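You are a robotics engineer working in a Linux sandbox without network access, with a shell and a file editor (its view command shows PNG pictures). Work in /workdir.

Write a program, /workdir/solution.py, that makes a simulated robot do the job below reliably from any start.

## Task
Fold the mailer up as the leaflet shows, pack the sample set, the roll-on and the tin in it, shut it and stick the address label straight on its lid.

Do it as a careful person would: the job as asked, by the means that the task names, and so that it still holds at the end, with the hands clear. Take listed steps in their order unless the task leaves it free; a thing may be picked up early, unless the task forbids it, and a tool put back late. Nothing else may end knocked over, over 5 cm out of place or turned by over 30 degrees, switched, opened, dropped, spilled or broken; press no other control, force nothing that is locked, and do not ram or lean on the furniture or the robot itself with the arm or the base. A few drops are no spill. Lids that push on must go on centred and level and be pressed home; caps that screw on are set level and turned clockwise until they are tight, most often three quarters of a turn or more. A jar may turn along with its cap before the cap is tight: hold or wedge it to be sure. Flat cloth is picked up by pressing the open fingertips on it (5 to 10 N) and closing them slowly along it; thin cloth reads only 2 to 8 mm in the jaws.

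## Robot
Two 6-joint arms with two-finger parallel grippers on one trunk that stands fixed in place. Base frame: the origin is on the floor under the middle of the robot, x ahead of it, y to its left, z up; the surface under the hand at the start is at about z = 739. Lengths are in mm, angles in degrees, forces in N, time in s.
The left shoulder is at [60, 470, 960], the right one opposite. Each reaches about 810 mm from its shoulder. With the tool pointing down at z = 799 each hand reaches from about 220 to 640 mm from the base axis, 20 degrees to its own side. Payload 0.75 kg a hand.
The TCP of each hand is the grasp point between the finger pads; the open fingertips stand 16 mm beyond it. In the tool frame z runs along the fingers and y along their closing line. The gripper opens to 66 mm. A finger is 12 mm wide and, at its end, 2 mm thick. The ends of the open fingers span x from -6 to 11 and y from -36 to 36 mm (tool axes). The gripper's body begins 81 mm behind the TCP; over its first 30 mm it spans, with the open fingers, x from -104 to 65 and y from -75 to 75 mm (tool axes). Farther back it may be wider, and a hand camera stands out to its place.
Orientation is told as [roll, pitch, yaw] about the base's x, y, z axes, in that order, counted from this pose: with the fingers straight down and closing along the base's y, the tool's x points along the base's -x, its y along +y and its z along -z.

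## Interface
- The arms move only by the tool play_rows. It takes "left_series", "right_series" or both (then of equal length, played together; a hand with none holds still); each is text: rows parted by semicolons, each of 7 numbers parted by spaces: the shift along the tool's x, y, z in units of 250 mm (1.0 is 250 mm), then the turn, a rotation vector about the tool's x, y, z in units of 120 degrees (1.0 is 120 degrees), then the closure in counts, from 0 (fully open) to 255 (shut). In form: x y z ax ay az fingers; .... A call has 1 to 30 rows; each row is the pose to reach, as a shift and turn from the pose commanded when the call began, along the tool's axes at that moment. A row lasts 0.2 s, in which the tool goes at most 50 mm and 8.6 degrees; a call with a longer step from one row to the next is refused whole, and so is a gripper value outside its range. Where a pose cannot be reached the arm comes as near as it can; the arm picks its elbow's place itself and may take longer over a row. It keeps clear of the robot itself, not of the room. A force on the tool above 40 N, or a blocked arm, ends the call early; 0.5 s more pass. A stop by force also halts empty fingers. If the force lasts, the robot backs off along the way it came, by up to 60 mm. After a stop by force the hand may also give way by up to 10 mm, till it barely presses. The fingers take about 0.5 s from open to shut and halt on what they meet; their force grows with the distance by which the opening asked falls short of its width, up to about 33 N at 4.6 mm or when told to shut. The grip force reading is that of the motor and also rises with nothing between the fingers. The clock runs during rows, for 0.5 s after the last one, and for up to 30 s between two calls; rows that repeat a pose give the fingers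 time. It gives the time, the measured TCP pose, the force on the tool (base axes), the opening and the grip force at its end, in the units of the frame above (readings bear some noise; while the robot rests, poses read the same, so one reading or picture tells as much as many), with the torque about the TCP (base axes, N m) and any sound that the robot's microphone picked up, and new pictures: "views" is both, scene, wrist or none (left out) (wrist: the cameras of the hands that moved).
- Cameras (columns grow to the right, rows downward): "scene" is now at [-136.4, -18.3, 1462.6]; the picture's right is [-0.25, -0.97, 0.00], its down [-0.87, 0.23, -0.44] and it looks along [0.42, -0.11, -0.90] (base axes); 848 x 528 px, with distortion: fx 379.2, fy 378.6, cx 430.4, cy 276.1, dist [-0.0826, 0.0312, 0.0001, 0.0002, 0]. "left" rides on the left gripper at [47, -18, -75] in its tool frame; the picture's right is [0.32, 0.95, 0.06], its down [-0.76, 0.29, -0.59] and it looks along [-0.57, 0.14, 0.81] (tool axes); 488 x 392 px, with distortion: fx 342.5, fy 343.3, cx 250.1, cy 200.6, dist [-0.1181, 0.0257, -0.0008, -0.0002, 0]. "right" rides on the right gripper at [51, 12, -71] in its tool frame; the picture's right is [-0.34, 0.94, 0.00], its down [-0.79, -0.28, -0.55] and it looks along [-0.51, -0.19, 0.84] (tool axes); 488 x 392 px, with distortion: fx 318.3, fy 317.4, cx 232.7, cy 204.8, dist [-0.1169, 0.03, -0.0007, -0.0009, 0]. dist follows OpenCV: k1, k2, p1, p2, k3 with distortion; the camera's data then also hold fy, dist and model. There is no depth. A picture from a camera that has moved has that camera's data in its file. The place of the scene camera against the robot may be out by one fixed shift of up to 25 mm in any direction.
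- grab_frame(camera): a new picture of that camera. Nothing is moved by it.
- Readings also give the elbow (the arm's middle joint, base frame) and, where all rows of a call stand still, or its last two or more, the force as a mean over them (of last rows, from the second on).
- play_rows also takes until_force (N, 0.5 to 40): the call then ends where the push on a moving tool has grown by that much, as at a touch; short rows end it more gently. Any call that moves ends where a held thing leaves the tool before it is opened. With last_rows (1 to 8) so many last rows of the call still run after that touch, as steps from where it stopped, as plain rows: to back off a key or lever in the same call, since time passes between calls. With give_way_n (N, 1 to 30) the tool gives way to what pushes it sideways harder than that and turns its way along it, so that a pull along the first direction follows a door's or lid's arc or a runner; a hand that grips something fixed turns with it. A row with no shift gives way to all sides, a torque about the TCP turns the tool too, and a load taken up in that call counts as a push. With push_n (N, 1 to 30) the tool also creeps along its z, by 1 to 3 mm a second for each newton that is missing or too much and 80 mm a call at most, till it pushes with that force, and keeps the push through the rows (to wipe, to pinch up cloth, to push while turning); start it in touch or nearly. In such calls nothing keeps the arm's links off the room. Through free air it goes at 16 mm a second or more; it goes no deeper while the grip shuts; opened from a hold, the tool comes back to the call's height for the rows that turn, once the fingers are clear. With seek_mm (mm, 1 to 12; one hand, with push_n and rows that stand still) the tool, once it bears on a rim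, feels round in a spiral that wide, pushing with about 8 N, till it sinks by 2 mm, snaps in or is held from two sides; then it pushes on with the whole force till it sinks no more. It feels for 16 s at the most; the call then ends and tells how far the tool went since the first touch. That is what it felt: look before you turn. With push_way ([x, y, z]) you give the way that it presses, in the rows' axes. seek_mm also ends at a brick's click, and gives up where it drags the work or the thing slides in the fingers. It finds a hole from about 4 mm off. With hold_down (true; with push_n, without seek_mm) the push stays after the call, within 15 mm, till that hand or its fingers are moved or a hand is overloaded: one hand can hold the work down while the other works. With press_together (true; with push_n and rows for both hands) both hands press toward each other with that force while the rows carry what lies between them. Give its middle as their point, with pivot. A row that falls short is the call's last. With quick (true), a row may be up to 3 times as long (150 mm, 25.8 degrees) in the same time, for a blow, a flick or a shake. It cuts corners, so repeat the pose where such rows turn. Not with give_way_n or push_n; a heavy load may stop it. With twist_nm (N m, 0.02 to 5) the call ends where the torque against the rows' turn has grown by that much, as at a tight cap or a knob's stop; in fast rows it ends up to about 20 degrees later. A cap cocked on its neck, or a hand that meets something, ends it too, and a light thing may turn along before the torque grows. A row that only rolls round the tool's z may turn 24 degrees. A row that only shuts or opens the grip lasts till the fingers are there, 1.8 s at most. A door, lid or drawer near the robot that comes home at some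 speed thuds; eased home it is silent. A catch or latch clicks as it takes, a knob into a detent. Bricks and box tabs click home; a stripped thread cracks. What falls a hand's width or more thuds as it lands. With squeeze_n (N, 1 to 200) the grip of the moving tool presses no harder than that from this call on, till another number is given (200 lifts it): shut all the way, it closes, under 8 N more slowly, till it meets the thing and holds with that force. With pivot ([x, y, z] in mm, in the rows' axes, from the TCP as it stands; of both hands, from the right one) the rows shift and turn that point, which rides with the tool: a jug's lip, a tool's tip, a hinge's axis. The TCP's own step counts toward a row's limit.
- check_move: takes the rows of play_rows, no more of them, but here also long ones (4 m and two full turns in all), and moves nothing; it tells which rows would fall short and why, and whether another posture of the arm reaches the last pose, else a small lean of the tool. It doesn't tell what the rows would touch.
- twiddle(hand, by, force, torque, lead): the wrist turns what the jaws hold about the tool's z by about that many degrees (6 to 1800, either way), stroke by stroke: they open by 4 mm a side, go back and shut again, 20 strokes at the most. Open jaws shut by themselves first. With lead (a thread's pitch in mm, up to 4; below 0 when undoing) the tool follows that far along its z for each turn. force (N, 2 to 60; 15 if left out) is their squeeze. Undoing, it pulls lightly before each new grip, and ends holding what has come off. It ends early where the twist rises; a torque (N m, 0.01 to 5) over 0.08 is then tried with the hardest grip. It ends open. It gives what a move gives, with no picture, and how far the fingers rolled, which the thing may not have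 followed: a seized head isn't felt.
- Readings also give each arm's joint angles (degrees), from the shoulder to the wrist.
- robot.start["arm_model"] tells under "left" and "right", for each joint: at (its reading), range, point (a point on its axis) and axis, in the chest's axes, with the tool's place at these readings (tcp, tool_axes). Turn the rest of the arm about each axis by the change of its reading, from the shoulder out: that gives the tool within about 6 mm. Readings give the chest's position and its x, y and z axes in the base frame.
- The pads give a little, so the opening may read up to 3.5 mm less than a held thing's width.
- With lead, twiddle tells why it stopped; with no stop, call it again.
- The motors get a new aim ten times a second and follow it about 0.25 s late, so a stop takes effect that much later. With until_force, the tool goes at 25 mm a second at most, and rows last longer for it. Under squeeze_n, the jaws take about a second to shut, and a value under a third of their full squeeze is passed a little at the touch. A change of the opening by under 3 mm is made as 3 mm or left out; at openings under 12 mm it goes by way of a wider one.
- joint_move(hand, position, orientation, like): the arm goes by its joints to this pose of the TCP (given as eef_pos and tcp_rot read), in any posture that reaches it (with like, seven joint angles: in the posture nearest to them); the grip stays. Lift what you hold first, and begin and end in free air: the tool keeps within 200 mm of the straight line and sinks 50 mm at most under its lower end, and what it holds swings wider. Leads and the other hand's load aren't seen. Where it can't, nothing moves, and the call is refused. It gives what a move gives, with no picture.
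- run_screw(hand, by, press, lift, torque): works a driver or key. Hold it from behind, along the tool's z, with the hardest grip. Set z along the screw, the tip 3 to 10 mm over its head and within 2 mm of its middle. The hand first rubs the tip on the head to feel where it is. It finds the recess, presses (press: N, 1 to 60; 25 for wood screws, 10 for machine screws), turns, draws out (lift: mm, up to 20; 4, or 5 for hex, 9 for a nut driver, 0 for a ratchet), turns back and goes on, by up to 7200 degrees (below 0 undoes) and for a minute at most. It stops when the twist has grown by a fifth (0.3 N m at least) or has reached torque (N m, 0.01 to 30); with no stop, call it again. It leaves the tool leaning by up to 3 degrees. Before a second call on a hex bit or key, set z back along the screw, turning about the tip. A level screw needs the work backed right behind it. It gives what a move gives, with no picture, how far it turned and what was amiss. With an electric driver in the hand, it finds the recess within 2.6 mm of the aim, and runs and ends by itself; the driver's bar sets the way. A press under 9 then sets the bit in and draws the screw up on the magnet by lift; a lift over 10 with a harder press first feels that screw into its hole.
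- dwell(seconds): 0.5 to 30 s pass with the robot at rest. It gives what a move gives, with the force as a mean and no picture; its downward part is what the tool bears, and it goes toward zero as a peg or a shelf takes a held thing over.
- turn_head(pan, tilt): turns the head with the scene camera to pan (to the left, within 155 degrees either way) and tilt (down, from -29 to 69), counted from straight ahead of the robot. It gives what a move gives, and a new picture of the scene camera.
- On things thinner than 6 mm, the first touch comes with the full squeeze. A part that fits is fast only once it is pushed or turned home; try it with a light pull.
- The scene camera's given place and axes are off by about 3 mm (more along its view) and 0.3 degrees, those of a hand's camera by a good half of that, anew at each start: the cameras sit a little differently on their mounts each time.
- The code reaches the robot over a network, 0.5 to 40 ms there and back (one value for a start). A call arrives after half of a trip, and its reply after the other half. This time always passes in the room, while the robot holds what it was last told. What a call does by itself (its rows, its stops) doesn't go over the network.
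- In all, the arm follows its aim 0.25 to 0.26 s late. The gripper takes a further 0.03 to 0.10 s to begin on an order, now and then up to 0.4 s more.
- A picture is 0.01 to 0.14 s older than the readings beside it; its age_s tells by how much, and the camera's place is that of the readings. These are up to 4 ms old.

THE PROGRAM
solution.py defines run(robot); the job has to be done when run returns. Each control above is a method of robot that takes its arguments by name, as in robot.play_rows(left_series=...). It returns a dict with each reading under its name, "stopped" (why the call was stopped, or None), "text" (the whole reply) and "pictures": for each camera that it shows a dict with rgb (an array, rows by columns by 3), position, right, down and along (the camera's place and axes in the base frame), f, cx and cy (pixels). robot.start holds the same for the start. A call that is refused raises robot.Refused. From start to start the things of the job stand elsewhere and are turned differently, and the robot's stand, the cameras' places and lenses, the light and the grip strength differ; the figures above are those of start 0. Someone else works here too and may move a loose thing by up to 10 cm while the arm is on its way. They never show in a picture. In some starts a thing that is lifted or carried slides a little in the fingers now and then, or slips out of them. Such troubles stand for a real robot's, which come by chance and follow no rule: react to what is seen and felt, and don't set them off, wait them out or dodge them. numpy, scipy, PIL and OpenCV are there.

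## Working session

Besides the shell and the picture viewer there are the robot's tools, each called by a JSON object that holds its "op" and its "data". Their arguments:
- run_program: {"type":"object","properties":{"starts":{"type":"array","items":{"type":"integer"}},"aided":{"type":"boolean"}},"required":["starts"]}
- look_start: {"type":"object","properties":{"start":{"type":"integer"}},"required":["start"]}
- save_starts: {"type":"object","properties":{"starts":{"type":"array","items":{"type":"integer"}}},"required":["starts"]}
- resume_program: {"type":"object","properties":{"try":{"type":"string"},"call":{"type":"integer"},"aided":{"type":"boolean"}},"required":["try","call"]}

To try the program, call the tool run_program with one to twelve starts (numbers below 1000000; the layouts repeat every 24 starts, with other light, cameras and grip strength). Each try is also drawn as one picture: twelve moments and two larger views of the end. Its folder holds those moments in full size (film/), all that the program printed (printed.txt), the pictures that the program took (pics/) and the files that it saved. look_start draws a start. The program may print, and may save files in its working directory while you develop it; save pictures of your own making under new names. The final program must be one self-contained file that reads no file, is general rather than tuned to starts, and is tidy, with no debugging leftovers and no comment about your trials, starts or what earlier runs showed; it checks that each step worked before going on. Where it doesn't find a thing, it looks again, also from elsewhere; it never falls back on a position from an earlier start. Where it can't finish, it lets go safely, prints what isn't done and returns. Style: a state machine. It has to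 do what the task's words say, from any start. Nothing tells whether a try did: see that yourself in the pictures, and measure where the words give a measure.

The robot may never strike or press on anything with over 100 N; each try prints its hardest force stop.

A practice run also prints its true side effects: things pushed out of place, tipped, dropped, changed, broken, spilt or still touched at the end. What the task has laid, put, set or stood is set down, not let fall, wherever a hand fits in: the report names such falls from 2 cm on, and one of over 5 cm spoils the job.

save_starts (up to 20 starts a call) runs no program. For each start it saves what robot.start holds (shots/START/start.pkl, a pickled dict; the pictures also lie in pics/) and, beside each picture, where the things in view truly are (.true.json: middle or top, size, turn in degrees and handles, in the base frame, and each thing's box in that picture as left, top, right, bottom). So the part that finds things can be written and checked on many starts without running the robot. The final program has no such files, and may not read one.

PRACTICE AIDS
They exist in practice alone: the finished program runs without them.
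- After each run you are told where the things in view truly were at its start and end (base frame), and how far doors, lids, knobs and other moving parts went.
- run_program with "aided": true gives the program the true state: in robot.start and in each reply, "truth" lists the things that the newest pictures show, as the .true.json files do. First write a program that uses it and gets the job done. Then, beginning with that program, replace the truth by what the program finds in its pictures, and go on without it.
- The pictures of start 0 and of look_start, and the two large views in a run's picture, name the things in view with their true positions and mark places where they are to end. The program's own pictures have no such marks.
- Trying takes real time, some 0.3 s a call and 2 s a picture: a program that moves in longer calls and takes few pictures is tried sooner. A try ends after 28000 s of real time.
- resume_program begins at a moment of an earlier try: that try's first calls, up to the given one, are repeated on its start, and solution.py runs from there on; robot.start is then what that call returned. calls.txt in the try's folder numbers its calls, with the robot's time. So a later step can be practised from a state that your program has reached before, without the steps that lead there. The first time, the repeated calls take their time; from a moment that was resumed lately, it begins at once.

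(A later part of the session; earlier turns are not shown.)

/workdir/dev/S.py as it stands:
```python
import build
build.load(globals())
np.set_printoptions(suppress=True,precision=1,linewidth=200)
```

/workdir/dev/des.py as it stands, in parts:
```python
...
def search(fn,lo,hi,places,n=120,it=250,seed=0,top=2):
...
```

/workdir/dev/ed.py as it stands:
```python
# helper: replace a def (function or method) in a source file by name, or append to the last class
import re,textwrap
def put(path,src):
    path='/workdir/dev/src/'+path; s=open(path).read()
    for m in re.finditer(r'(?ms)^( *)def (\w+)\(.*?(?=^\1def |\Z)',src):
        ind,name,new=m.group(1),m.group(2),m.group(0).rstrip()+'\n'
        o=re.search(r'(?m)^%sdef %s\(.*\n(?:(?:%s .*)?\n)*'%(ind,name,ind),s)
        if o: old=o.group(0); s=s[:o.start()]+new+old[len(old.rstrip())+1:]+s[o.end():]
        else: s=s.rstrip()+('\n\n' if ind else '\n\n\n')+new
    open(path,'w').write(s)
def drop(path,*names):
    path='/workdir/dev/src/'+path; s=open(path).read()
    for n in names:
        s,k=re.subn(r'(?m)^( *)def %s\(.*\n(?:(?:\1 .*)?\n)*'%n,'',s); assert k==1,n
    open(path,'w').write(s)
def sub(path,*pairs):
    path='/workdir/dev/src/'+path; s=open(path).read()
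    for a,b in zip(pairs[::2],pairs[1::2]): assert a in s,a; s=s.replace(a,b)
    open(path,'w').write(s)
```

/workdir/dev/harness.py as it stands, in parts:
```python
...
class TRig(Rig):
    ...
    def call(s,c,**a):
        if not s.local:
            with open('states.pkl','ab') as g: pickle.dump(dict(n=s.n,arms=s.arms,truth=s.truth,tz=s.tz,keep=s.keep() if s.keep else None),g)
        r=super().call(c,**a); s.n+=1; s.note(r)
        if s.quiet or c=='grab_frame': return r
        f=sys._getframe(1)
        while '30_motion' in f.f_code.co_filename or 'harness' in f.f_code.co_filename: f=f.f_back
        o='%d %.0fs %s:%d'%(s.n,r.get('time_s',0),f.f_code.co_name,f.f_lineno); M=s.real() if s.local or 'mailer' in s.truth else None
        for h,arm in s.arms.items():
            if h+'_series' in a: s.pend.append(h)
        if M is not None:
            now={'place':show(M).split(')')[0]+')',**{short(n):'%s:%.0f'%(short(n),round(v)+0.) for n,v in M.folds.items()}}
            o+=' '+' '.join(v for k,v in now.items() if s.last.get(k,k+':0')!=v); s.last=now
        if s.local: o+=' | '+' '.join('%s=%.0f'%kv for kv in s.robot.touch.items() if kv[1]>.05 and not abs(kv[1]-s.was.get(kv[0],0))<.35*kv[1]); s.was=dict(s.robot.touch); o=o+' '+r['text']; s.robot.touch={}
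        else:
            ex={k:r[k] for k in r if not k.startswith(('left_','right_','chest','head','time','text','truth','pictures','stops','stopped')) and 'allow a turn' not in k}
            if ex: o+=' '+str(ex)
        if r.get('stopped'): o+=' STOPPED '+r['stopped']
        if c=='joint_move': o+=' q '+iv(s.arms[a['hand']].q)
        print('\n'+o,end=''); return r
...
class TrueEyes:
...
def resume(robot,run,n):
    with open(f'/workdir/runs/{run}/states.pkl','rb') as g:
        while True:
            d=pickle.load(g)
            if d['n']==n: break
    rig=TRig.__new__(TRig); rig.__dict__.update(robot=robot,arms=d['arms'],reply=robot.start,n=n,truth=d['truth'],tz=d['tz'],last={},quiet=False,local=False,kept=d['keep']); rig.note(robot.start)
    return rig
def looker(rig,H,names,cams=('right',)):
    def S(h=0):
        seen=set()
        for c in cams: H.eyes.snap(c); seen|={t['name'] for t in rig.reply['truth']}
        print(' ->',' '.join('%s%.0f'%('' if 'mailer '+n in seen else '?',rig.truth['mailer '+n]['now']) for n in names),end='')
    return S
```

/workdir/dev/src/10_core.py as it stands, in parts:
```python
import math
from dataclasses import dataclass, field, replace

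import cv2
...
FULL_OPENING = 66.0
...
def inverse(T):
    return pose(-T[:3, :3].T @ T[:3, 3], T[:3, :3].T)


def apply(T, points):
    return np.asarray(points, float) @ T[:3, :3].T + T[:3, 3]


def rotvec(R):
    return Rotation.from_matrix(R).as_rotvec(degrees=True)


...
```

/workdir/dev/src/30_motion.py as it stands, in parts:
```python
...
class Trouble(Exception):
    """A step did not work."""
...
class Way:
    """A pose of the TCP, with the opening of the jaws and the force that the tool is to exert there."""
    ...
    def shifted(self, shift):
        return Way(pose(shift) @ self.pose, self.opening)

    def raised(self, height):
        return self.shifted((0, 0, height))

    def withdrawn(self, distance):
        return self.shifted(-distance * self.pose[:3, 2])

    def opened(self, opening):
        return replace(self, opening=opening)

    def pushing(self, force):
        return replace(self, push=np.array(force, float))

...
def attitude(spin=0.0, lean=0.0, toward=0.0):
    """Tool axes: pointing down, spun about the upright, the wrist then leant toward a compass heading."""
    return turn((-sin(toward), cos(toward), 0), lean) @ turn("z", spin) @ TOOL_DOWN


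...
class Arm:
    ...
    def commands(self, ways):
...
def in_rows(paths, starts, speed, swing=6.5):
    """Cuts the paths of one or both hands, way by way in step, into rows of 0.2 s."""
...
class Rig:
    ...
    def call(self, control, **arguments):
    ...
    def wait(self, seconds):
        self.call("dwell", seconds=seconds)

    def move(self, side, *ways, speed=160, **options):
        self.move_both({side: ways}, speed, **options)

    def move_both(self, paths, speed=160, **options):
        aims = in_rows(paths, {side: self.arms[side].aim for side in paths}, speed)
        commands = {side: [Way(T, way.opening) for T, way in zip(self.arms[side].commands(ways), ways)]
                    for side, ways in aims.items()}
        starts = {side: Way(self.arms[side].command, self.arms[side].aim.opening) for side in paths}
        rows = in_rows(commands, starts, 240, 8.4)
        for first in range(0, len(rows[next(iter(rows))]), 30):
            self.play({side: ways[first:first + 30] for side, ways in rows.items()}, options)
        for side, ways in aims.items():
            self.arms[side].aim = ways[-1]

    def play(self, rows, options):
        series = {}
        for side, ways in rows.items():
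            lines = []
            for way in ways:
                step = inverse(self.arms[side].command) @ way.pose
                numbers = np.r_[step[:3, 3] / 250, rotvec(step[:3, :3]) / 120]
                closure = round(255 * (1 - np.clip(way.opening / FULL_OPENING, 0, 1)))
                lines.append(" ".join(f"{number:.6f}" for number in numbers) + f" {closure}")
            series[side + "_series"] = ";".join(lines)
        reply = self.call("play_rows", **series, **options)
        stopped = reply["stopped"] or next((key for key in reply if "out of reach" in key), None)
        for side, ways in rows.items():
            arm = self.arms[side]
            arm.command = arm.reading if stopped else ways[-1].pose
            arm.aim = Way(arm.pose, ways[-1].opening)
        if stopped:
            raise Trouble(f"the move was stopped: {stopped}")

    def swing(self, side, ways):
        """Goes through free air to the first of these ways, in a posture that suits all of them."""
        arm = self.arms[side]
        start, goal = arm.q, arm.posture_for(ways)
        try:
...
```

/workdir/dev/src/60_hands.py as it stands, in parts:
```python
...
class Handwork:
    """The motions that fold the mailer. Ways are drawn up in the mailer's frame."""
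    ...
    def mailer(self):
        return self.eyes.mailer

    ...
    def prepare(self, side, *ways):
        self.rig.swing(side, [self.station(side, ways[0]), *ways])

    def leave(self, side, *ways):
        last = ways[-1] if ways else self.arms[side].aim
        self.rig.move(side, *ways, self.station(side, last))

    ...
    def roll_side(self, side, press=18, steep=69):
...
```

```bash
cd /workdir/dev && python3 - <<'E'
from ed import *
put('30_motion.py','''
    def move_both(self, paths, speed=160, **options):
        aims = in_rows(paths, {side: self.arms[side].aim for side in paths}, speed)
        rows = {side: [Way(T, way.opening) for T, way in zip(self.arms[side].commands(ways), ways)] for side, ways in aims.items()}
        while all(rows.values()):
            rows = in_rows(rows, {side: Way(self.arms[side].command, self.arms[side].aim.opening) for side in paths}, 240, 8.4)
            done = self.play({side: ways[:30] for side, ways in rows.items()}, options)
            rows = {side: ways[done:] for side, ways in rows.items()}
        for side, ways in aims.items():
            self.arms[side].aim = ways[-1]

    def play(self, rows, options):
        """Plays rows of commands and tells how many were played; card sliding out of the jaws only interrupts them."""
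        series = {}
        for side, ways in rows.items():
            lines = []
            for way in ways:
                step = inverse(self.arms[side].command) @ way.pose
                numbers = np.r_[step[:3, 3] / 250, rotvec(step[:3, :3]) / 120]
                closure = round(255 * (1 - np.clip(way.opening / FULL_OPENING, 0, 1)))
                lines.append(" ".join(f"{number:.6f}" for number in numbers) + f" {closure}")
            series[side + "_series"] = ";".join(lines)
        reply = self.call("play_rows", **series, **options)
        stopped = reply["stopped"] or next((key for key in reply if "out of reach" in key), None)
        row = re.search(r"stopped in row (\\d+)", stopped or "")
        done = min(int(row[1]), len(lines)) if row else len(lines)
        for side, ways in rows.items():
            arm = self.arms[side]
            arm.command = arm.reading if stopped else ways[-1].pose
            arm.aim = Way(arm.pose, ways[done - 1].opening)
        if stopped and "left the tool" not in stopped:
            raise Trouble(f"the move was stopped: {stopped}")
        return done
''')
sub('10_core.py','import math\n','import math\nimport re\n')
E
cat > exp.py <<'E'
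rig=resume(robot,'035_start0',157); H=Handwork(rig,TrueEyes(rig)); O=H.eyes.observe
S=looker(rig,H,['right outer wall','right wall top','right inner wall'])
rig.split=1; rig.after=S
H.roll_side('right'); S()
E
```

```text
(no output)
```

{"op": "resume_program", "data": {"try": "035_start0", "call": 157, "aided": true}}

```text
start 0: the program ran to its end; ended at 320 s after 40 calls; force stops 0; side effects: wj mailer back is still touched; wj mailer left back ear is still touched; wj mailer right side is still touched; wj mailer right inner is still touched; picture: runs/036_start0/film.png
truly, at the start (base frame, mm): mailer middle [309.0, -64.0, 741.0], turned -104.0 degrees; sample set middle [464.0, 198.0, 747.0], turned 57.0 degrees; mailer inside top [313.0, -65.0, 742.0], turned -104.0 degrees; roll-on middle [317.0, 266.0, 748.0], turned -45.0 degrees; tin middle [563.0, 298.0, 747.0], turned 45.0 degrees; address label middle [395.0, -345.0, 815.0], turned -109.0 degrees; mailer left inner wall middle [359.0, 141.0, 741.0], turned to 0.0 degrees (shut 90.0, open 0.0); mailer left wall top middle [350.0, 104.0, 741.0], turned to 0.0 degrees (shut 90.0, open 0.0); mailer back wall middle [401.0, -86.0, 741.0], turned to -0.0 degrees (shut 90.0, open 0.0); mailer right back ear middle [370.0, -204.0, 741.0], turned to 0.0 degrees (shut 90.0, open 0.0); mailer right outer wall middle [277.0, -194.0, 741.0], turned to -0.0 degrees (shut 90.0, open 0.0); mailer left outer wall middle [341.0, 66.0, 741.0], turned to -0.0 degrees (shut 90.0, open 0.0); mailer right wall top middle [268.0, -232.0, 741.0], turned to 0.0 degrees (shut 90.0, open 0.0); mailer front wall middle [217.0, -41.0, 741.0], turned to 0.0 degrees (shut 90.0, open 0.0); mailer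 lid middle [491.0, -108.0, 741.0], turned to -0.0 degrees (shut 90.0, open 0.0); mailer left back ear middle [428.0, 32.0, 741.0], turned to 0.0 degrees (shut 90.0, open 0.0)
truly, at the end (base frame, mm): mailer middle [395.0, 98.0, 741.0], turned -91.0 degrees; mailer inside top [399.0, 98.0, 742.0], turned -91.0 degrees; roll-on middle [315.0, 321.0, 748.0], turned 9.0 degrees; address label middle [395.0, -345.0, 815.0], turned -109.0 degrees; mailer right wall top middle [394.0, 3.0, 813.0], turned to 72.1 degrees (shut 90.0, open 0.0); mailer left back ear middle [453.0, 218.0, 775.0], turned to 7.4 degrees (shut 90.0, open 0.0); mailer right inner wall middle [394.0, 11.0, 779.0], turned to 100.1 degrees (shut 90.0, open 0.0); mailer right outer wall middle [394.0, 0.0, 777.0], turned to 90.3 degrees (shut 90.0, open 0.0); mailer left lid wing middle [457.0, 210.0, 869.0], turned to 0.0 degrees (shut 90.0, open 0.0); mailer right back ear middle [426.0, 2.0, 775.0], turned to 90.0 degrees (shut 90.0, open 0.0); mailer left outer wall middle [398.0, 232.0, 741.0], turned to 0.9 degrees (shut 90.0, open 0.0); mailer back wall middle [455.0, 97.0, 777.0], turned to 89.9 degrees (shut 90.0, open 0.0); mailer front wall middle [334.0, 99.0, 776.0], turned to 86.4 degrees (shut 90.0, open 0.0); mailer right lid wing middle [453.0, -17.0, 869.0], turned to 1.4 degrees (shut 90.0, open 0.0); mailer left wall top middle [399.0, 271.0, 742.0], turned to 7.4 degrees (shut 90.0, open 0.0); mailer lid middle [455.0, 97.0, 869.0], turned to -0.5 degrees (shut 90.0, open 0.0)
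truly, parts that move: mailer left inner wall turns from 90 (shut) to 0 (open) degrees: 0 at the start, 0 to 14.4 on the way, 14 at the end; mailer left wall top turns from 90 (shut) to 0 (open) degrees: 0 at the start, 0 to 7.7 on the way, 7.4 at the end; mailer back wall turns from 90 (shut) to 0 (open) degrees: -0 at the start, -0 to 90.5 on the way, 89.9 at the end; mailer right back ear turns from 90 (shut) to 0 (open) degrees: 0 at the start, 0 to 144.4 on the way, 90 at the end; mailer right outer wall turns from 90 (shut) to 0 (open) degrees: -0 at the start, -0.1 to 90.3 on the way, 90.3 at the end; mailer left outer wall turns from 90 (shut) to 0 (open) degrees: -0 at the start, -0 to 1.3 on the way, 0.9 at the end; mailer right wall top turns from 90 (shut) to 0 (open) degrees: 0 at the start, 0 to 79.1 on the way, 72.1 at the end; mailer front wall turns from 90 (shut) to 0 (open) degrees: 0 at the start, 0 to 90.4 on the way, 86.4 at the end
```

```bash
cd /workdir && cat $(dev/last)/out.txt | grep -v '^  ' | cut -c1-250 | tail -14
```

```text
168 302s roll_side:256 row:79 rwt:9 riw:45 rfe:88 rbe:89 [R lag 5,-1,1 F -2,-4,5 o56] -> 79 9 45
170 304s roll_side:256 row:89 rwt:10 riw:46 rfe:89 rbe:90 [R lag 4,-1,2 F -3,-4,4 o59] -> 89 10 46
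172 305s roll_side:256 row:90 rwt:15 riw:88 rfe:90 [R lag 4,-1,5 F -3,-9,9 o50] -> 90 15 88
174 306s roll_side:256 row:86 rwt:75 riw:59 rfe:89 rbe:89 [R lag 4,-1,-4 F 1,-1,20 o53] -> 86 75 59
176 307s roll_side:256 riw:58 [R lag 4,-2,-3 F -1,-2,10 o39] -> 86 75 58
178 309s roll_side:256 row:88 rwt:76 riw:69 STOPPED stopped in row 2 (right hand): the held thing left the tool; the commanded pose is now the measured one [R lag 4,-2,-2 F -2,-3,5 o30] -> 88 76 69
180 310s roll_side:256 rwt:74 riw:77 STOPPED stopped in row 2 (right hand): the held thing left the tool; the commanded pose is now the measured one [R lag 4,-2,-1 F 1,1,1 o24] -> 88 74 77
182 312s roll_side:256 (396 98 0 y-1.0 t0) row:89 rwt:72 riw:88 STOPPED stopped in row 2 (right hand): the held thing left the tool; the commanded pose is now the measured one [R lag 3,-3,0 F -1,-1,3 o19] -> 89 72 88
184 313s roll_side:256 (395 98 0 y-1.0 t0) rwt:74 riw:87 rbe:90 STOPPED stopped in row 2 (right hand): the held thing left the tool; the commanded pose is now the measured one [R lag 2,-2,-1 F -1,-1,0 o18] -> 89 74 87
186 315s roll_side:256 (395 97 0 y-1.0 t0) rwt:79 riw:90 STOPPED stopped in row 2 (right hand): the held thing left the tool; the commanded pose is now the measured one [R lag 3,-3,-1 F 3,3,2 o13] -> 89 79 90
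188 317s roll_side:256 rwt:77 riw:94 rfe:90 STOPPED stopped in row 2 (right hand): the held thing left the tool; the commanded pose is now the measured one [R lag 3,-2,0 F 3,2,0 o11] -> 89 77 94
190 318s roll_side:256 (396 97 0 y-1.0 t0) row:90 rwt:74 riw:96 [R lag 3,1,2 F -7,-10,1 o12] -> 90 74 96
192 319s roll_side:256 (396 98 0 y-1.0 t0) rwt:73 riw:99 [R lag 3,1,2 F -4,-6,1 o11] -> 90 73 99
194 320s roll_side:257 (395 98 0 y-1.0 t0) rwt:72 riw:100 -> 90 72 100
```

```bash
cd /workdir/dev && sed -i "s/if r.get('stopped'): o+=' STOPPED '+r\['stopped'\]/if r.get('stopped'): o+=' (left tool)' if 'left the tool' in r['stopped'] else ' STOPPED '+r['stopped'][:90]/" harness.py && cat > exp.py <<'E'
rig=resume(robot,'036_start0',194); H=Handwork(rig,TrueEyes(rig)); O=H.eyes.observe
S=looker(rig,H,['right outer wall','right wall top','right inner wall','front wall'])
a=rig.arms['right']; l=rig.arms['left']
rig.move('right',Way(a.pose),Way(a.pose),squeeze_n=12); S()
for i in range(2): rig.move('right',Way(a.pose).pushing((0,0,-30)),speed=40); S()
rig.move('right',Way(a.pose).pushing((0,0,-8)),squeeze_n=200); rig.wait(1); S(); print(apply(inverse(H.mailer.place)@a.pose,(0,0,16)))
rig.move('right',Way(a.pose).pushing((0,0,-8)),squeeze_n=12); S()
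rig.move('right',Way(a.pose).pushing((0,0,-30)),speed=40); S()
rig.move('right',Way(a.pose).pushing((0,0,-8)),squeeze_n=8); S()
w=l.aim.raised(0); H.leave('left',w.opened(30),w.opened(40).withdrawn(90)); O(); S()
w=H.tip((-80,80,58),attitude(90,25,120))
H.prepare('left',w); rig.move('left',w.raised(80),w,w.shifted((14,0,0))); S(); rig.move('left',w.shifted((14,0,0)).pushing((4,0,0))); S(); H.leave('left',w,w.raised(80)); O(); S()
w=H.tip((20,-98,80),attitude(-140,68,93))
H.prepare('left',w)
rig.move('left',w.withdrawn(200).raised(40),w.withdrawn(60).raised(15),w.raised(5)); S()
for F in (0,4,8,12,18): rig.move('left',w.pushing((0,0,-F))); S()
O()
E
```

```text
(no output)
```

{"op": "resume_program", "data": {"try": "036_start0", "call": 194, "aided": true}}

```text
start 0: the program ran to its end; ended at 353 s after 42 calls; force stops 0; side effects: wj mailer right side is still touched; wj mailer right roll is still touched; wj mailer right inner is still touched; picture: runs/037_start0/film.png
truly, at the start (base frame, mm): mailer middle [309.0, -64.0, 741.0], turned -104.0 degrees; sample set middle [464.0, 198.0, 747.0], turned 57.0 degrees; mailer inside top [313.0, -65.0, 742.0], turned -104.0 degrees; roll-on middle [317.0, 266.0, 748.0], turned -45.0 degrees; tin middle [563.0, 298.0, 747.0], turned 45.0 degrees; address label middle [395.0, -345.0, 815.0], turned -109.0 degrees; mailer left inner wall middle [359.0, 141.0, 741.0], turned to 0.0 degrees (shut 90.0, open 0.0); mailer left wall top middle [350.0, 104.0, 741.0], turned to 0.0 degrees (shut 90.0, open 0.0); mailer back wall middle [401.0, -86.0, 741.0], turned to -0.0 degrees (shut 90.0, open 0.0); mailer right back ear middle [370.0, -204.0, 741.0], turned to 0.0 degrees (shut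 90.0, open 0.0); mailer right outer wall middle [277.0, -194.0, 741.0], turned to -0.0 degrees (shut 90.0, open 0.0); mailer left outer wall middle [341.0, 66.0, 741.0], turned to -0.0 degrees (shut 90.0, open 0.0); mailer right wall top middle [268.0, -232.0, 741.0], turned to 0.0 degrees (shut 90.0, open 0.0); mailer front wall middle [217.0, -41.0, 741.0], turned to 0.0 degrees (shut 90.0, open 0.0); mailer lid middle [491.0, -108.0, 741.0], turned to -0.0 degrees (shut 90.0, open 0.0); mailer left back ear middle [428.0, 32.0, 741.0], turned to 0.0 degrees (shut 90.0, open 0.0)
truly, at the end (base frame, mm): mailer middle [397.0, 101.0, 746.0], turned -93.0 degrees; sample set middle [517.0, 236.0, 747.0], turned 25.0 degrees; mailer inside top [401.0, 100.0, 747.0], turned -93.0 degrees; roll-on middle [315.0, 322.0, 748.0], turned 10.0 degrees; address label middle [395.0, -345.0, 815.0], turned -109.0 degrees; mailer right front ear middle [363.0, 7.0, 784.0], turned to 89.6 degrees (shut 90.0, open 0.0); mailer right wall top middle [399.0, 5.0, 818.0], turned to 79.8 degrees (shut 90.0, open 0.0); mailer right inner wall middle [396.0, 9.0, 783.0], turned to 100.5 degrees (shut 90.0, open 0.0); mailer right outer wall middle [396.0, 2.0, 782.0], turned to 89.9 degrees (shut 90.0, open 0.0); mailer right back ear middle [429.0, 4.0, 778.0], turned to 89.6 degrees (shut 90.0, open 0.0); mailer right lid wing middle [466.0, -16.0, 868.0], turned to 1.3 degrees (shut 90.0, open 0.0); mailer front wall middle [341.0, 103.0, 787.0], turned to 89.0 degrees (shut 90.0, open 0.0); mailer lid middle [472.0, 97.0, 868.0], turned to -1.4 degrees (shut 90.0, open 0.0); mailer back wall middle [460.0, 98.0, 776.0], turned to 88.7 degrees (shut 90.0, open 0.0); mailer tuck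 flap middle [484.0, 97.0, 957.0], turned to 0.0 degrees (shut 90.0, open 0.0); mailer left lid wing middle [477.0, 211.0, 868.0], turned to 0.0 degrees (shut 90.0, open 0.0)
truly, parts that move: mailer left inner wall turns from 90 (shut) to 0 (open) degrees: 0 at the start, 0 to 14 on the way, 14 at the end; mailer left wall top turns from 90 (shut) to 0 (open) degrees: 0 at the start, 0 to 7.5 on the way, 7.5 at the end; mailer back wall turns from 90 (shut) to 0 (open) degrees: -0 at the start, -0 to 90.6 on the way, 88.7 at the end; mailer right back ear turns from 90 (shut) to 0 (open) degrees: 0 at the start, 0 to 90 on the way, 89.6 at the end; mailer right outer wall turns from 90 (shut) to 0 (open) degrees: -0 at the start, -0 to 90.3 on the way, 89.9 at the end; mailer left outer wall turns from 90 (shut) to 0 (open) degrees: -0 at the start, -0 to 2.4 on the way, 0.5 at the end; mailer right wall top turns from 90 (shut) to 0 (open) degrees: 0 at the start, 0 to 80.3 on the way, 79.8 at the end; mailer front wall turns from 90 (shut) to 0 (open) degrees: 0 at the start, 0 to 89 on the way, 89 at the end
```

```bash
cd /workdir && cat $(dev/last)/out.txt | grep -v '^  ' | cut -c1-250
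```

```text
196 322s <module>:5 (397 98 5 y-1.0 t3) fw:86 bw:90 low:2 lwt:7 liw:14 lfe:-21 lbe:8 row:90 rwt:68 riw:112 rfe:90 rbe:90 rlw:1 [R lag 2,1,10 F 6,6,-6 o9] -> 90 68 112 86
198 323s <module>:6 (397 98 0 y-1.0 t0) low:1 lbe:7 rwt:76 riw:104 [R lag 0,-3,-11 F -2,-2,15 o9] -> 90 76 104 86
200 324s <module>:6 fw:87 rwt:80 riw:100 {'heard': 'click, click'} [R lag 0,0,-6 F 4,5,17 o9] -> 90 80 100 87
202 325s <module>:7 fw:88 [R lag 0,0,1 F -2,-5,-5 o8]
203 327s <module>:7 (397 98 1 y-1.0 t0) riw:101 -> 90 80 101 88[-28.4 -94.2  50.1]

205 328s <module>:8 lbe:8 [R lag 0,0,0 F 6,8,-4 o9] -> 90 80 101 88
207 329s <module>:9 (397 98 0 y-1.0 t0) lbe:7 [R lag -1,0,-7 F 4,7,16 o9] -> 90 80 101 88
209 330s <module>:10 (398 99 2 y-1.0 t1) bw:91 lwt:8 lbe:8 riw:100 [R lag 1,1,0 F 3,4,-5 o9] -> 90 80 100 88
211 333s leave:56 (398 100 4 y-1.0 t1) bw:90 [L lag 2,0,5 F 4,1,-1 o40] -> 90 80 100 88
214 337s prepare:52  q 8,-15,128,23,53,85
215 339s <module>:13 low:0 [L lag -1,1,0 F -4,2,2 o0] -> 90 80 100 88
217 340s <module>:13 (400 100 5 y-3.0 t2) fw:89 [L lag 7,2,2 F -3,2,0 o0] -> 90 80 100 89
219 343s leave:56 (400 100 4 y-2.0 t2) [L lag 1,2,3 F -1,-2,-3 o0] -> 90 80 100 89
222 346s prepare:52 (399 100 4 y-2.0 t2) q -14,4,129,-115,-84,-8
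223 350s <module>:16 (397 101 5 y-3.0 t5) bw:89 lid:-1 [L lag 2,1,-1 F -4,4,3 o0] -> 90 80 100 89
225 350s <module>:17  [L lag 2,0,3 F -5,4,4 o0] -> 90 80 100 89
227 351s <module>:17  [L lag 2,-1,2 F 3,-1,7 o0] -> 90 80 100 89
229 352s <module>:17  [L lag 2,0,2 F 4,-3,11 o0] -> 90 80 100 89
231 353s <module>:17  [L lag 2,0,2 F 4,0,15 o0] -> 90 80 100 89
233 353s <module>:17  [L lag 2,0,2 F 2,-2,20 o0] -> 90 80 100 89
```

```bash
cd /workdir && ls dev dev/src && wc -l dev/src/*.py
```

```text
dev:
S.py
__pycache__
blank.py
build.py
cal0.pkl
clr.py
core.py
crop.py
d1.py
d2.py
d3.py
des.py
ed.py
exp.py
harness.py
l0.py
l1.py
lab.py
last
loader.py
mont.py
o1
o2
old_hands3.py
p2.sh
pre1.py
q1.py
q2.py
q3.py
sim.py
src
t1.py
t2.py
t3.py
t4.py
t5.py
t6.py
t7.py
t8.py
top.py

dev/src:
10_core.py
20_mailer.py
30_motion.py
60_hands.py
  174 dev/src/10_core.py
   81 dev/src/20_mailer.py
  228 dev/src/30_motion.py
  304 dev/src/60_hands.py
  787 total
```

```bash
cd /workdir && cat dev/src/10_core.py dev/src/20_mailer.py
```

```text
import math
import re
from dataclasses import dataclass, field, replace

import cv2
import numpy as np
from scipy.ndimage import map_coordinates
from scipy.optimize import least_squares
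from scipy.spatial.transform import Rotation

SIDES = {"left": 1, "right": -1}
TOOL_DOWN = np.diag([-1.0, 1.0, -1.0])
OTHER = {"left": "right", "right": "left"}
FULL_OPENING = 66.0
FINGERTIP = 16.0


# ---------------------------------------------------------------- geometry

def vec(*values):
    return np.array(values, float)


def unit(v):
    v = np.asarray(v, float)
    return v / np.linalg.norm(v)


def turn(axis, degrees):
    if isinstance(axis, str):
        axis = np.eye(3)["xyz".index(axis)]
    return Rotation.from_rotvec(unit(axis) * math.radians(degrees)).as_matrix()


def pose(position=(0, 0, 0), axes=None):
    T = np.eye(4)
    T[:3, 3] = position
    if axes is not None:
        T[:3, :3] = axes
    return T


def inverse(T):
    return pose(-T[:3, :3].T @ T[:3, 3], T[:3, :3].T)


def apply(T, points):
    return np.asarray(points, float) @ T[:3, :3].T + T[:3, 3]


def rotvec(R):
    return Rotation.from_matrix(R).as_rotvec(degrees=True)


def from_rotvec(v):
    return Rotation.from_rotvec(v, degrees=True).as_matrix()


def blend(A, B, t):
    swing = rotvec(A[:3, :3].T @ B[:3, :3])
    return pose(A[:3, 3] * (1 - t) + B[:3, 3] * t, A[:3, :3] @ from_rotvec(swing * t))


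def gap(A, B):
    """Distance (mm) and angle (degrees) between two poses."""
    return np.linalg.norm(A[:3, 3] - B[:3, 3]), np.linalg.norm(rotvec(A[:3, :3].T @ B[:3, :3]))


def wrap(degrees, period=360.0):
    return (degrees + period / 2) % period - period / 2


def sin(degrees):
    return math.sin(math.radians(degrees))


def cos(degrees):
    return math.cos(math.radians(degrees))


def heading(direction):
    return math.degrees(math.atan2(direction[1], direction[0]))


def steps(first, last, step):
    return np.linspace(first, last, max(2, math.ceil(abs(last - first) / step) + 1))


def read_pose(reply, side):
    axes = Rotation.from_euler("xyz", reply[side + "_tcp_rot"], degrees=True).as_matrix()
    return pose(reply[side + "_eef_pos"], axes @ TOOL_DOWN)


class Picture:
    """One camera picture with its lens and its place."""

    def __init__(self, data):
        self.rgb = np.ascontiguousarray(data["rgb"], dtype=np.uint8)
        self.K = np.array([[data["f"], 0, data["cx"]], [0, data.get("fy", data["f"]), data["cy"]], [0, 0, 1.0]])
        self.dist = np.array(data.get("dist", np.zeros(5)), float)
        axes = np.column_stack([data["right"], data["down"], data["along"]])
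        self.T = pose(data["position"], Rotation.from_matrix(axes).as_matrix())

    def project(self, points, T=None):
        p = apply(inverse(self.T if T is None else T), points)
        z = np.maximum(p[..., 2], 1.0)
        x, y = p[..., 0] / z, p[..., 1] / z
        k1, k2, p1, p2, _ = self.dist
        r2 = np.minimum(x * x + y * y, 3.0)
        g = 1 + k1 * r2 + k2 * r2 * r2
        xd = x * g + 2 * p1 * x * y + p2 * (r2 + 2 * x * x)
        yd = y * g + p1 * (r2 + 2 * y * y) + 2 * p2 * x * y
        return np.stack([self.K[0, 0] * xd + self.K[0, 2], self.K[1, 1] * yd + self.K[1, 2]], -1)

    def rays(self, pixels):
        pixels = np.asarray(pixels, float)
        stop = (cv2.TERM_CRITERIA_COUNT, 20, 0)
        n = cv2.undistortPointsIter(pixels.reshape(-1, 1, 2), self.K, self.dist, None, None, stop).reshape(-1, 2)
        rays = np.column_stack([n, np.ones(len(n))]) @ self.T[:3, :3].T
        return rays.reshape(pixels.shape[:-1] + (3,))

    def on_level(self, pixels, z):
        rays = self.rays(pixels)
        return self.T[:3, 3] + rays * ((z - self.T[2, 3]) / rays[..., 2:])

    def flatten(self, plane, xs, ys):
        """The picture laid onto the xy plane of a frame (rows follow x), and where it is valid."""
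        gx, gy = np.meshgrid(xs, ys, indexing="ij")
        points = apply(plane, np.stack([gx, gy, np.zeros_like(gx)], -1))
        px = self.project(points).astype(np.float32)
        flat = cv2.remap(self.rgb, px[..., 0], px[..., 1], cv2.INTER_LINEAR)
        return flat, self.holds(px) & ((points - self.T[:3, 3]) @ self.T[:3, 2] > 20)

    def holds(self, px, margin=1):
        h, w = self.rgb.shape[:2]
        return (px[..., 0] >= margin) & (px[..., 0] <= w - 1 - margin) & (px[..., 1] >= margin) & (px[..., 1] <= h - 1 - margin)


class Kinematics:
    """One arm's joints, from the model that the robot gives."""

    def __init__(self, start, side):
        model = start["arm_model"][side]
        chest = pose(start["chest position"], Rotation.from_matrix(np.array(start["chest axes"]).T).as_matrix())
        self.used = [i for i, (lo, hi) in enumerate(model["range"]) if hi > lo]
        self.at = np.array(model["at"])[self.used]
        self.range = np.array(model["range"])[self.used]
        self.points = apply(chest, np.array(model["point"])[self.used])
        self.axes = np.array([unit(chest[:3, :3] @ model["axis"][i]) for i in self.used])
        self.tool = chest @ pose(model["tcp"], Rotation.from_matrix(np.array(model["tool_axes"]).T).as_matrix())

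    def forward(self, q):
        """The tool's pose, and each joint's point and axis."""
        M = np.eye(4)
        points, axes = [], []
        for point, axis, angle in zip(self.points, self.axes, np.radians(q - self.at)):
            points.append(apply(M, point))
            axes.append(M[:3, :3] @ axis)
            R = cv2.Rodrigues(axis * angle)[0]
            M = M @ pose(point - R @ point, R)
        return M @ self.tool, np.array(points), np.array(axes)

    def solve(self, T, q):
        """Joint angles near q for a tool pose, and by how much they miss it."""
        q = np.array(q, float)
        for _ in range(60):
            now, points, axes = self.forward(q)
            miss = np.r_[T[:3, 3] - now[:3, 3], 200 * cv2.Rodrigues(T[:3, :3] @ now[:3, :3].T)[0].ravel()]
            if np.linalg.norm(miss) < 0.05:
                break
            J = np.vstack([np.cross(axes, now[:3, 3] - points).T, 200 * axes.T])
            step = np.degrees(np.linalg.solve(J.T @ J + 30 * np.eye(len(q)), J.T @ miss))
            q = np.clip(q + step * min(1, 20 / np.abs(step).max()), *self.range.T)
        return q, np.linalg.norm(miss)
# ---------------------------------------------------------------- the mailer's shape
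# The mailer's own frame has its origin on the table under the middle of the floor,
# x toward the lid, y to the left and z up. Outlines are those of the flat blank.

CARD = 3.0


@dataclass
class Panel:
    parent: str
    hinge: np.ndarray
    outward: np.ndarray
    outline: np.ndarray

    @property
    def length(self):
        return np.ptp(self.outline @ self.outward[:2])

    @property
    def width(self):
        return np.ptp(self.outline @ self.outward[1::-1])

    def point(self, along, radius):
        """The point of the blank at this place along the crease and this far from it."""
        return np.where(self.outward[:2] == 0, along, (self.hinge + radius * self.outward)[:2])

    def swing(self, degrees):
        R = turn(np.cross(self.outward, (0, 0, 1)), degrees)
        return pose(self.hinge - R @ self.hinge, R)


def make_panels():
    def panel(parent, hinge, outward, outline, mirror=(1, 1)):
        outline = np.array(outline, float) * mirror
        if cv2.contourArea(outline.astype(np.float32), True) < 0:
            outline = outline[::-1]
        return Panel(parent, vec(*vec(*hinge) * mirror, CARD / 2), vec(*vec(*outward) * mirror, 0), outline)

    def across(half):
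        return half + [(x, -y) for x, y in half[::-1]]

    def along(half):
        return half + [(-x, y) for x, y in half[::-1]]

    panels = {
        "floor": panel("", (0, 0), (1, 0), across([(-58.8, 98.3), (58.8, 98.3)])),
        "front wall": panel("floor", (-58.8, 0), (-1, 0), across([(-58.8, 95), (-129.8, 95)])),
        "back wall": panel("floor", (58.8, 0), (1, 0), across([(58.8, 95), (129.8, 95)])),
        "lid": panel("back wall", (129.8, 0), (1, 0), across([(129.8, 87), (244.3, 87)])),
        "tuck flap": panel("lid", (244.3, 0), (1, 0), across([(244.3, 82.4), (290, 82.4), (302.5, 75), (308.8, 61)])),
    }
    ear = [(61.5, 95), (61.5, 150), (112, 150), (127, 123), (127.5, 95)]
    wing = [(242, 87), (216, 149), (181, 149), (166, 139.5), (153, 128.3), (142.7, 116.3), (134.5, 101), (131, 87)]
    for side, s in SIDES.items():
        for name, parent, start, half in (("outer wall", "floor", 98.3, [(60.3, 98.3), (60.3, 169.2)]),
                                          ("wall top", side + " outer wall", 169.2, [(56.5, 169.2), (56.5, 176)]),
                                          ("inner wall", side + " wall top", 176, [(56, 176), (54, 246)])):
            panels[f"{side} {name}"] = panel(parent, (0, start), (0, 1), along(half), (1, s))
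        panels[side + " front ear"] = panel("front wall", (61.5, 95), (0, 1), ear, (-1, s))
        panels[side + " back ear"] = panel("back wall", (61.5, 95), (0, 1), ear, (1, s))
        panels[side + " lid wing"] = panel("lid", (198, 87), (0, 1), wing, (1, s))
    return panels


PANELS = make_panels()


@dataclass
class Mailer:
    """Where the mailer lies and how far each of its creases is folded."""

    place: np.ndarray
    folds: dict = field(default_factory=lambda: dict.fromkeys(PANELS, 0.0))

    def folded(self, changes):
        return Mailer(self.place, {**self.folds, **changes})

    def frame(self, name):
        """Takes points of the flat blank to where this panel now has them."""
        panel = PANELS[name]
        return self.frame(panel.parent) @ panel.swing(self.folds[name]) if panel.parent else self.place
```

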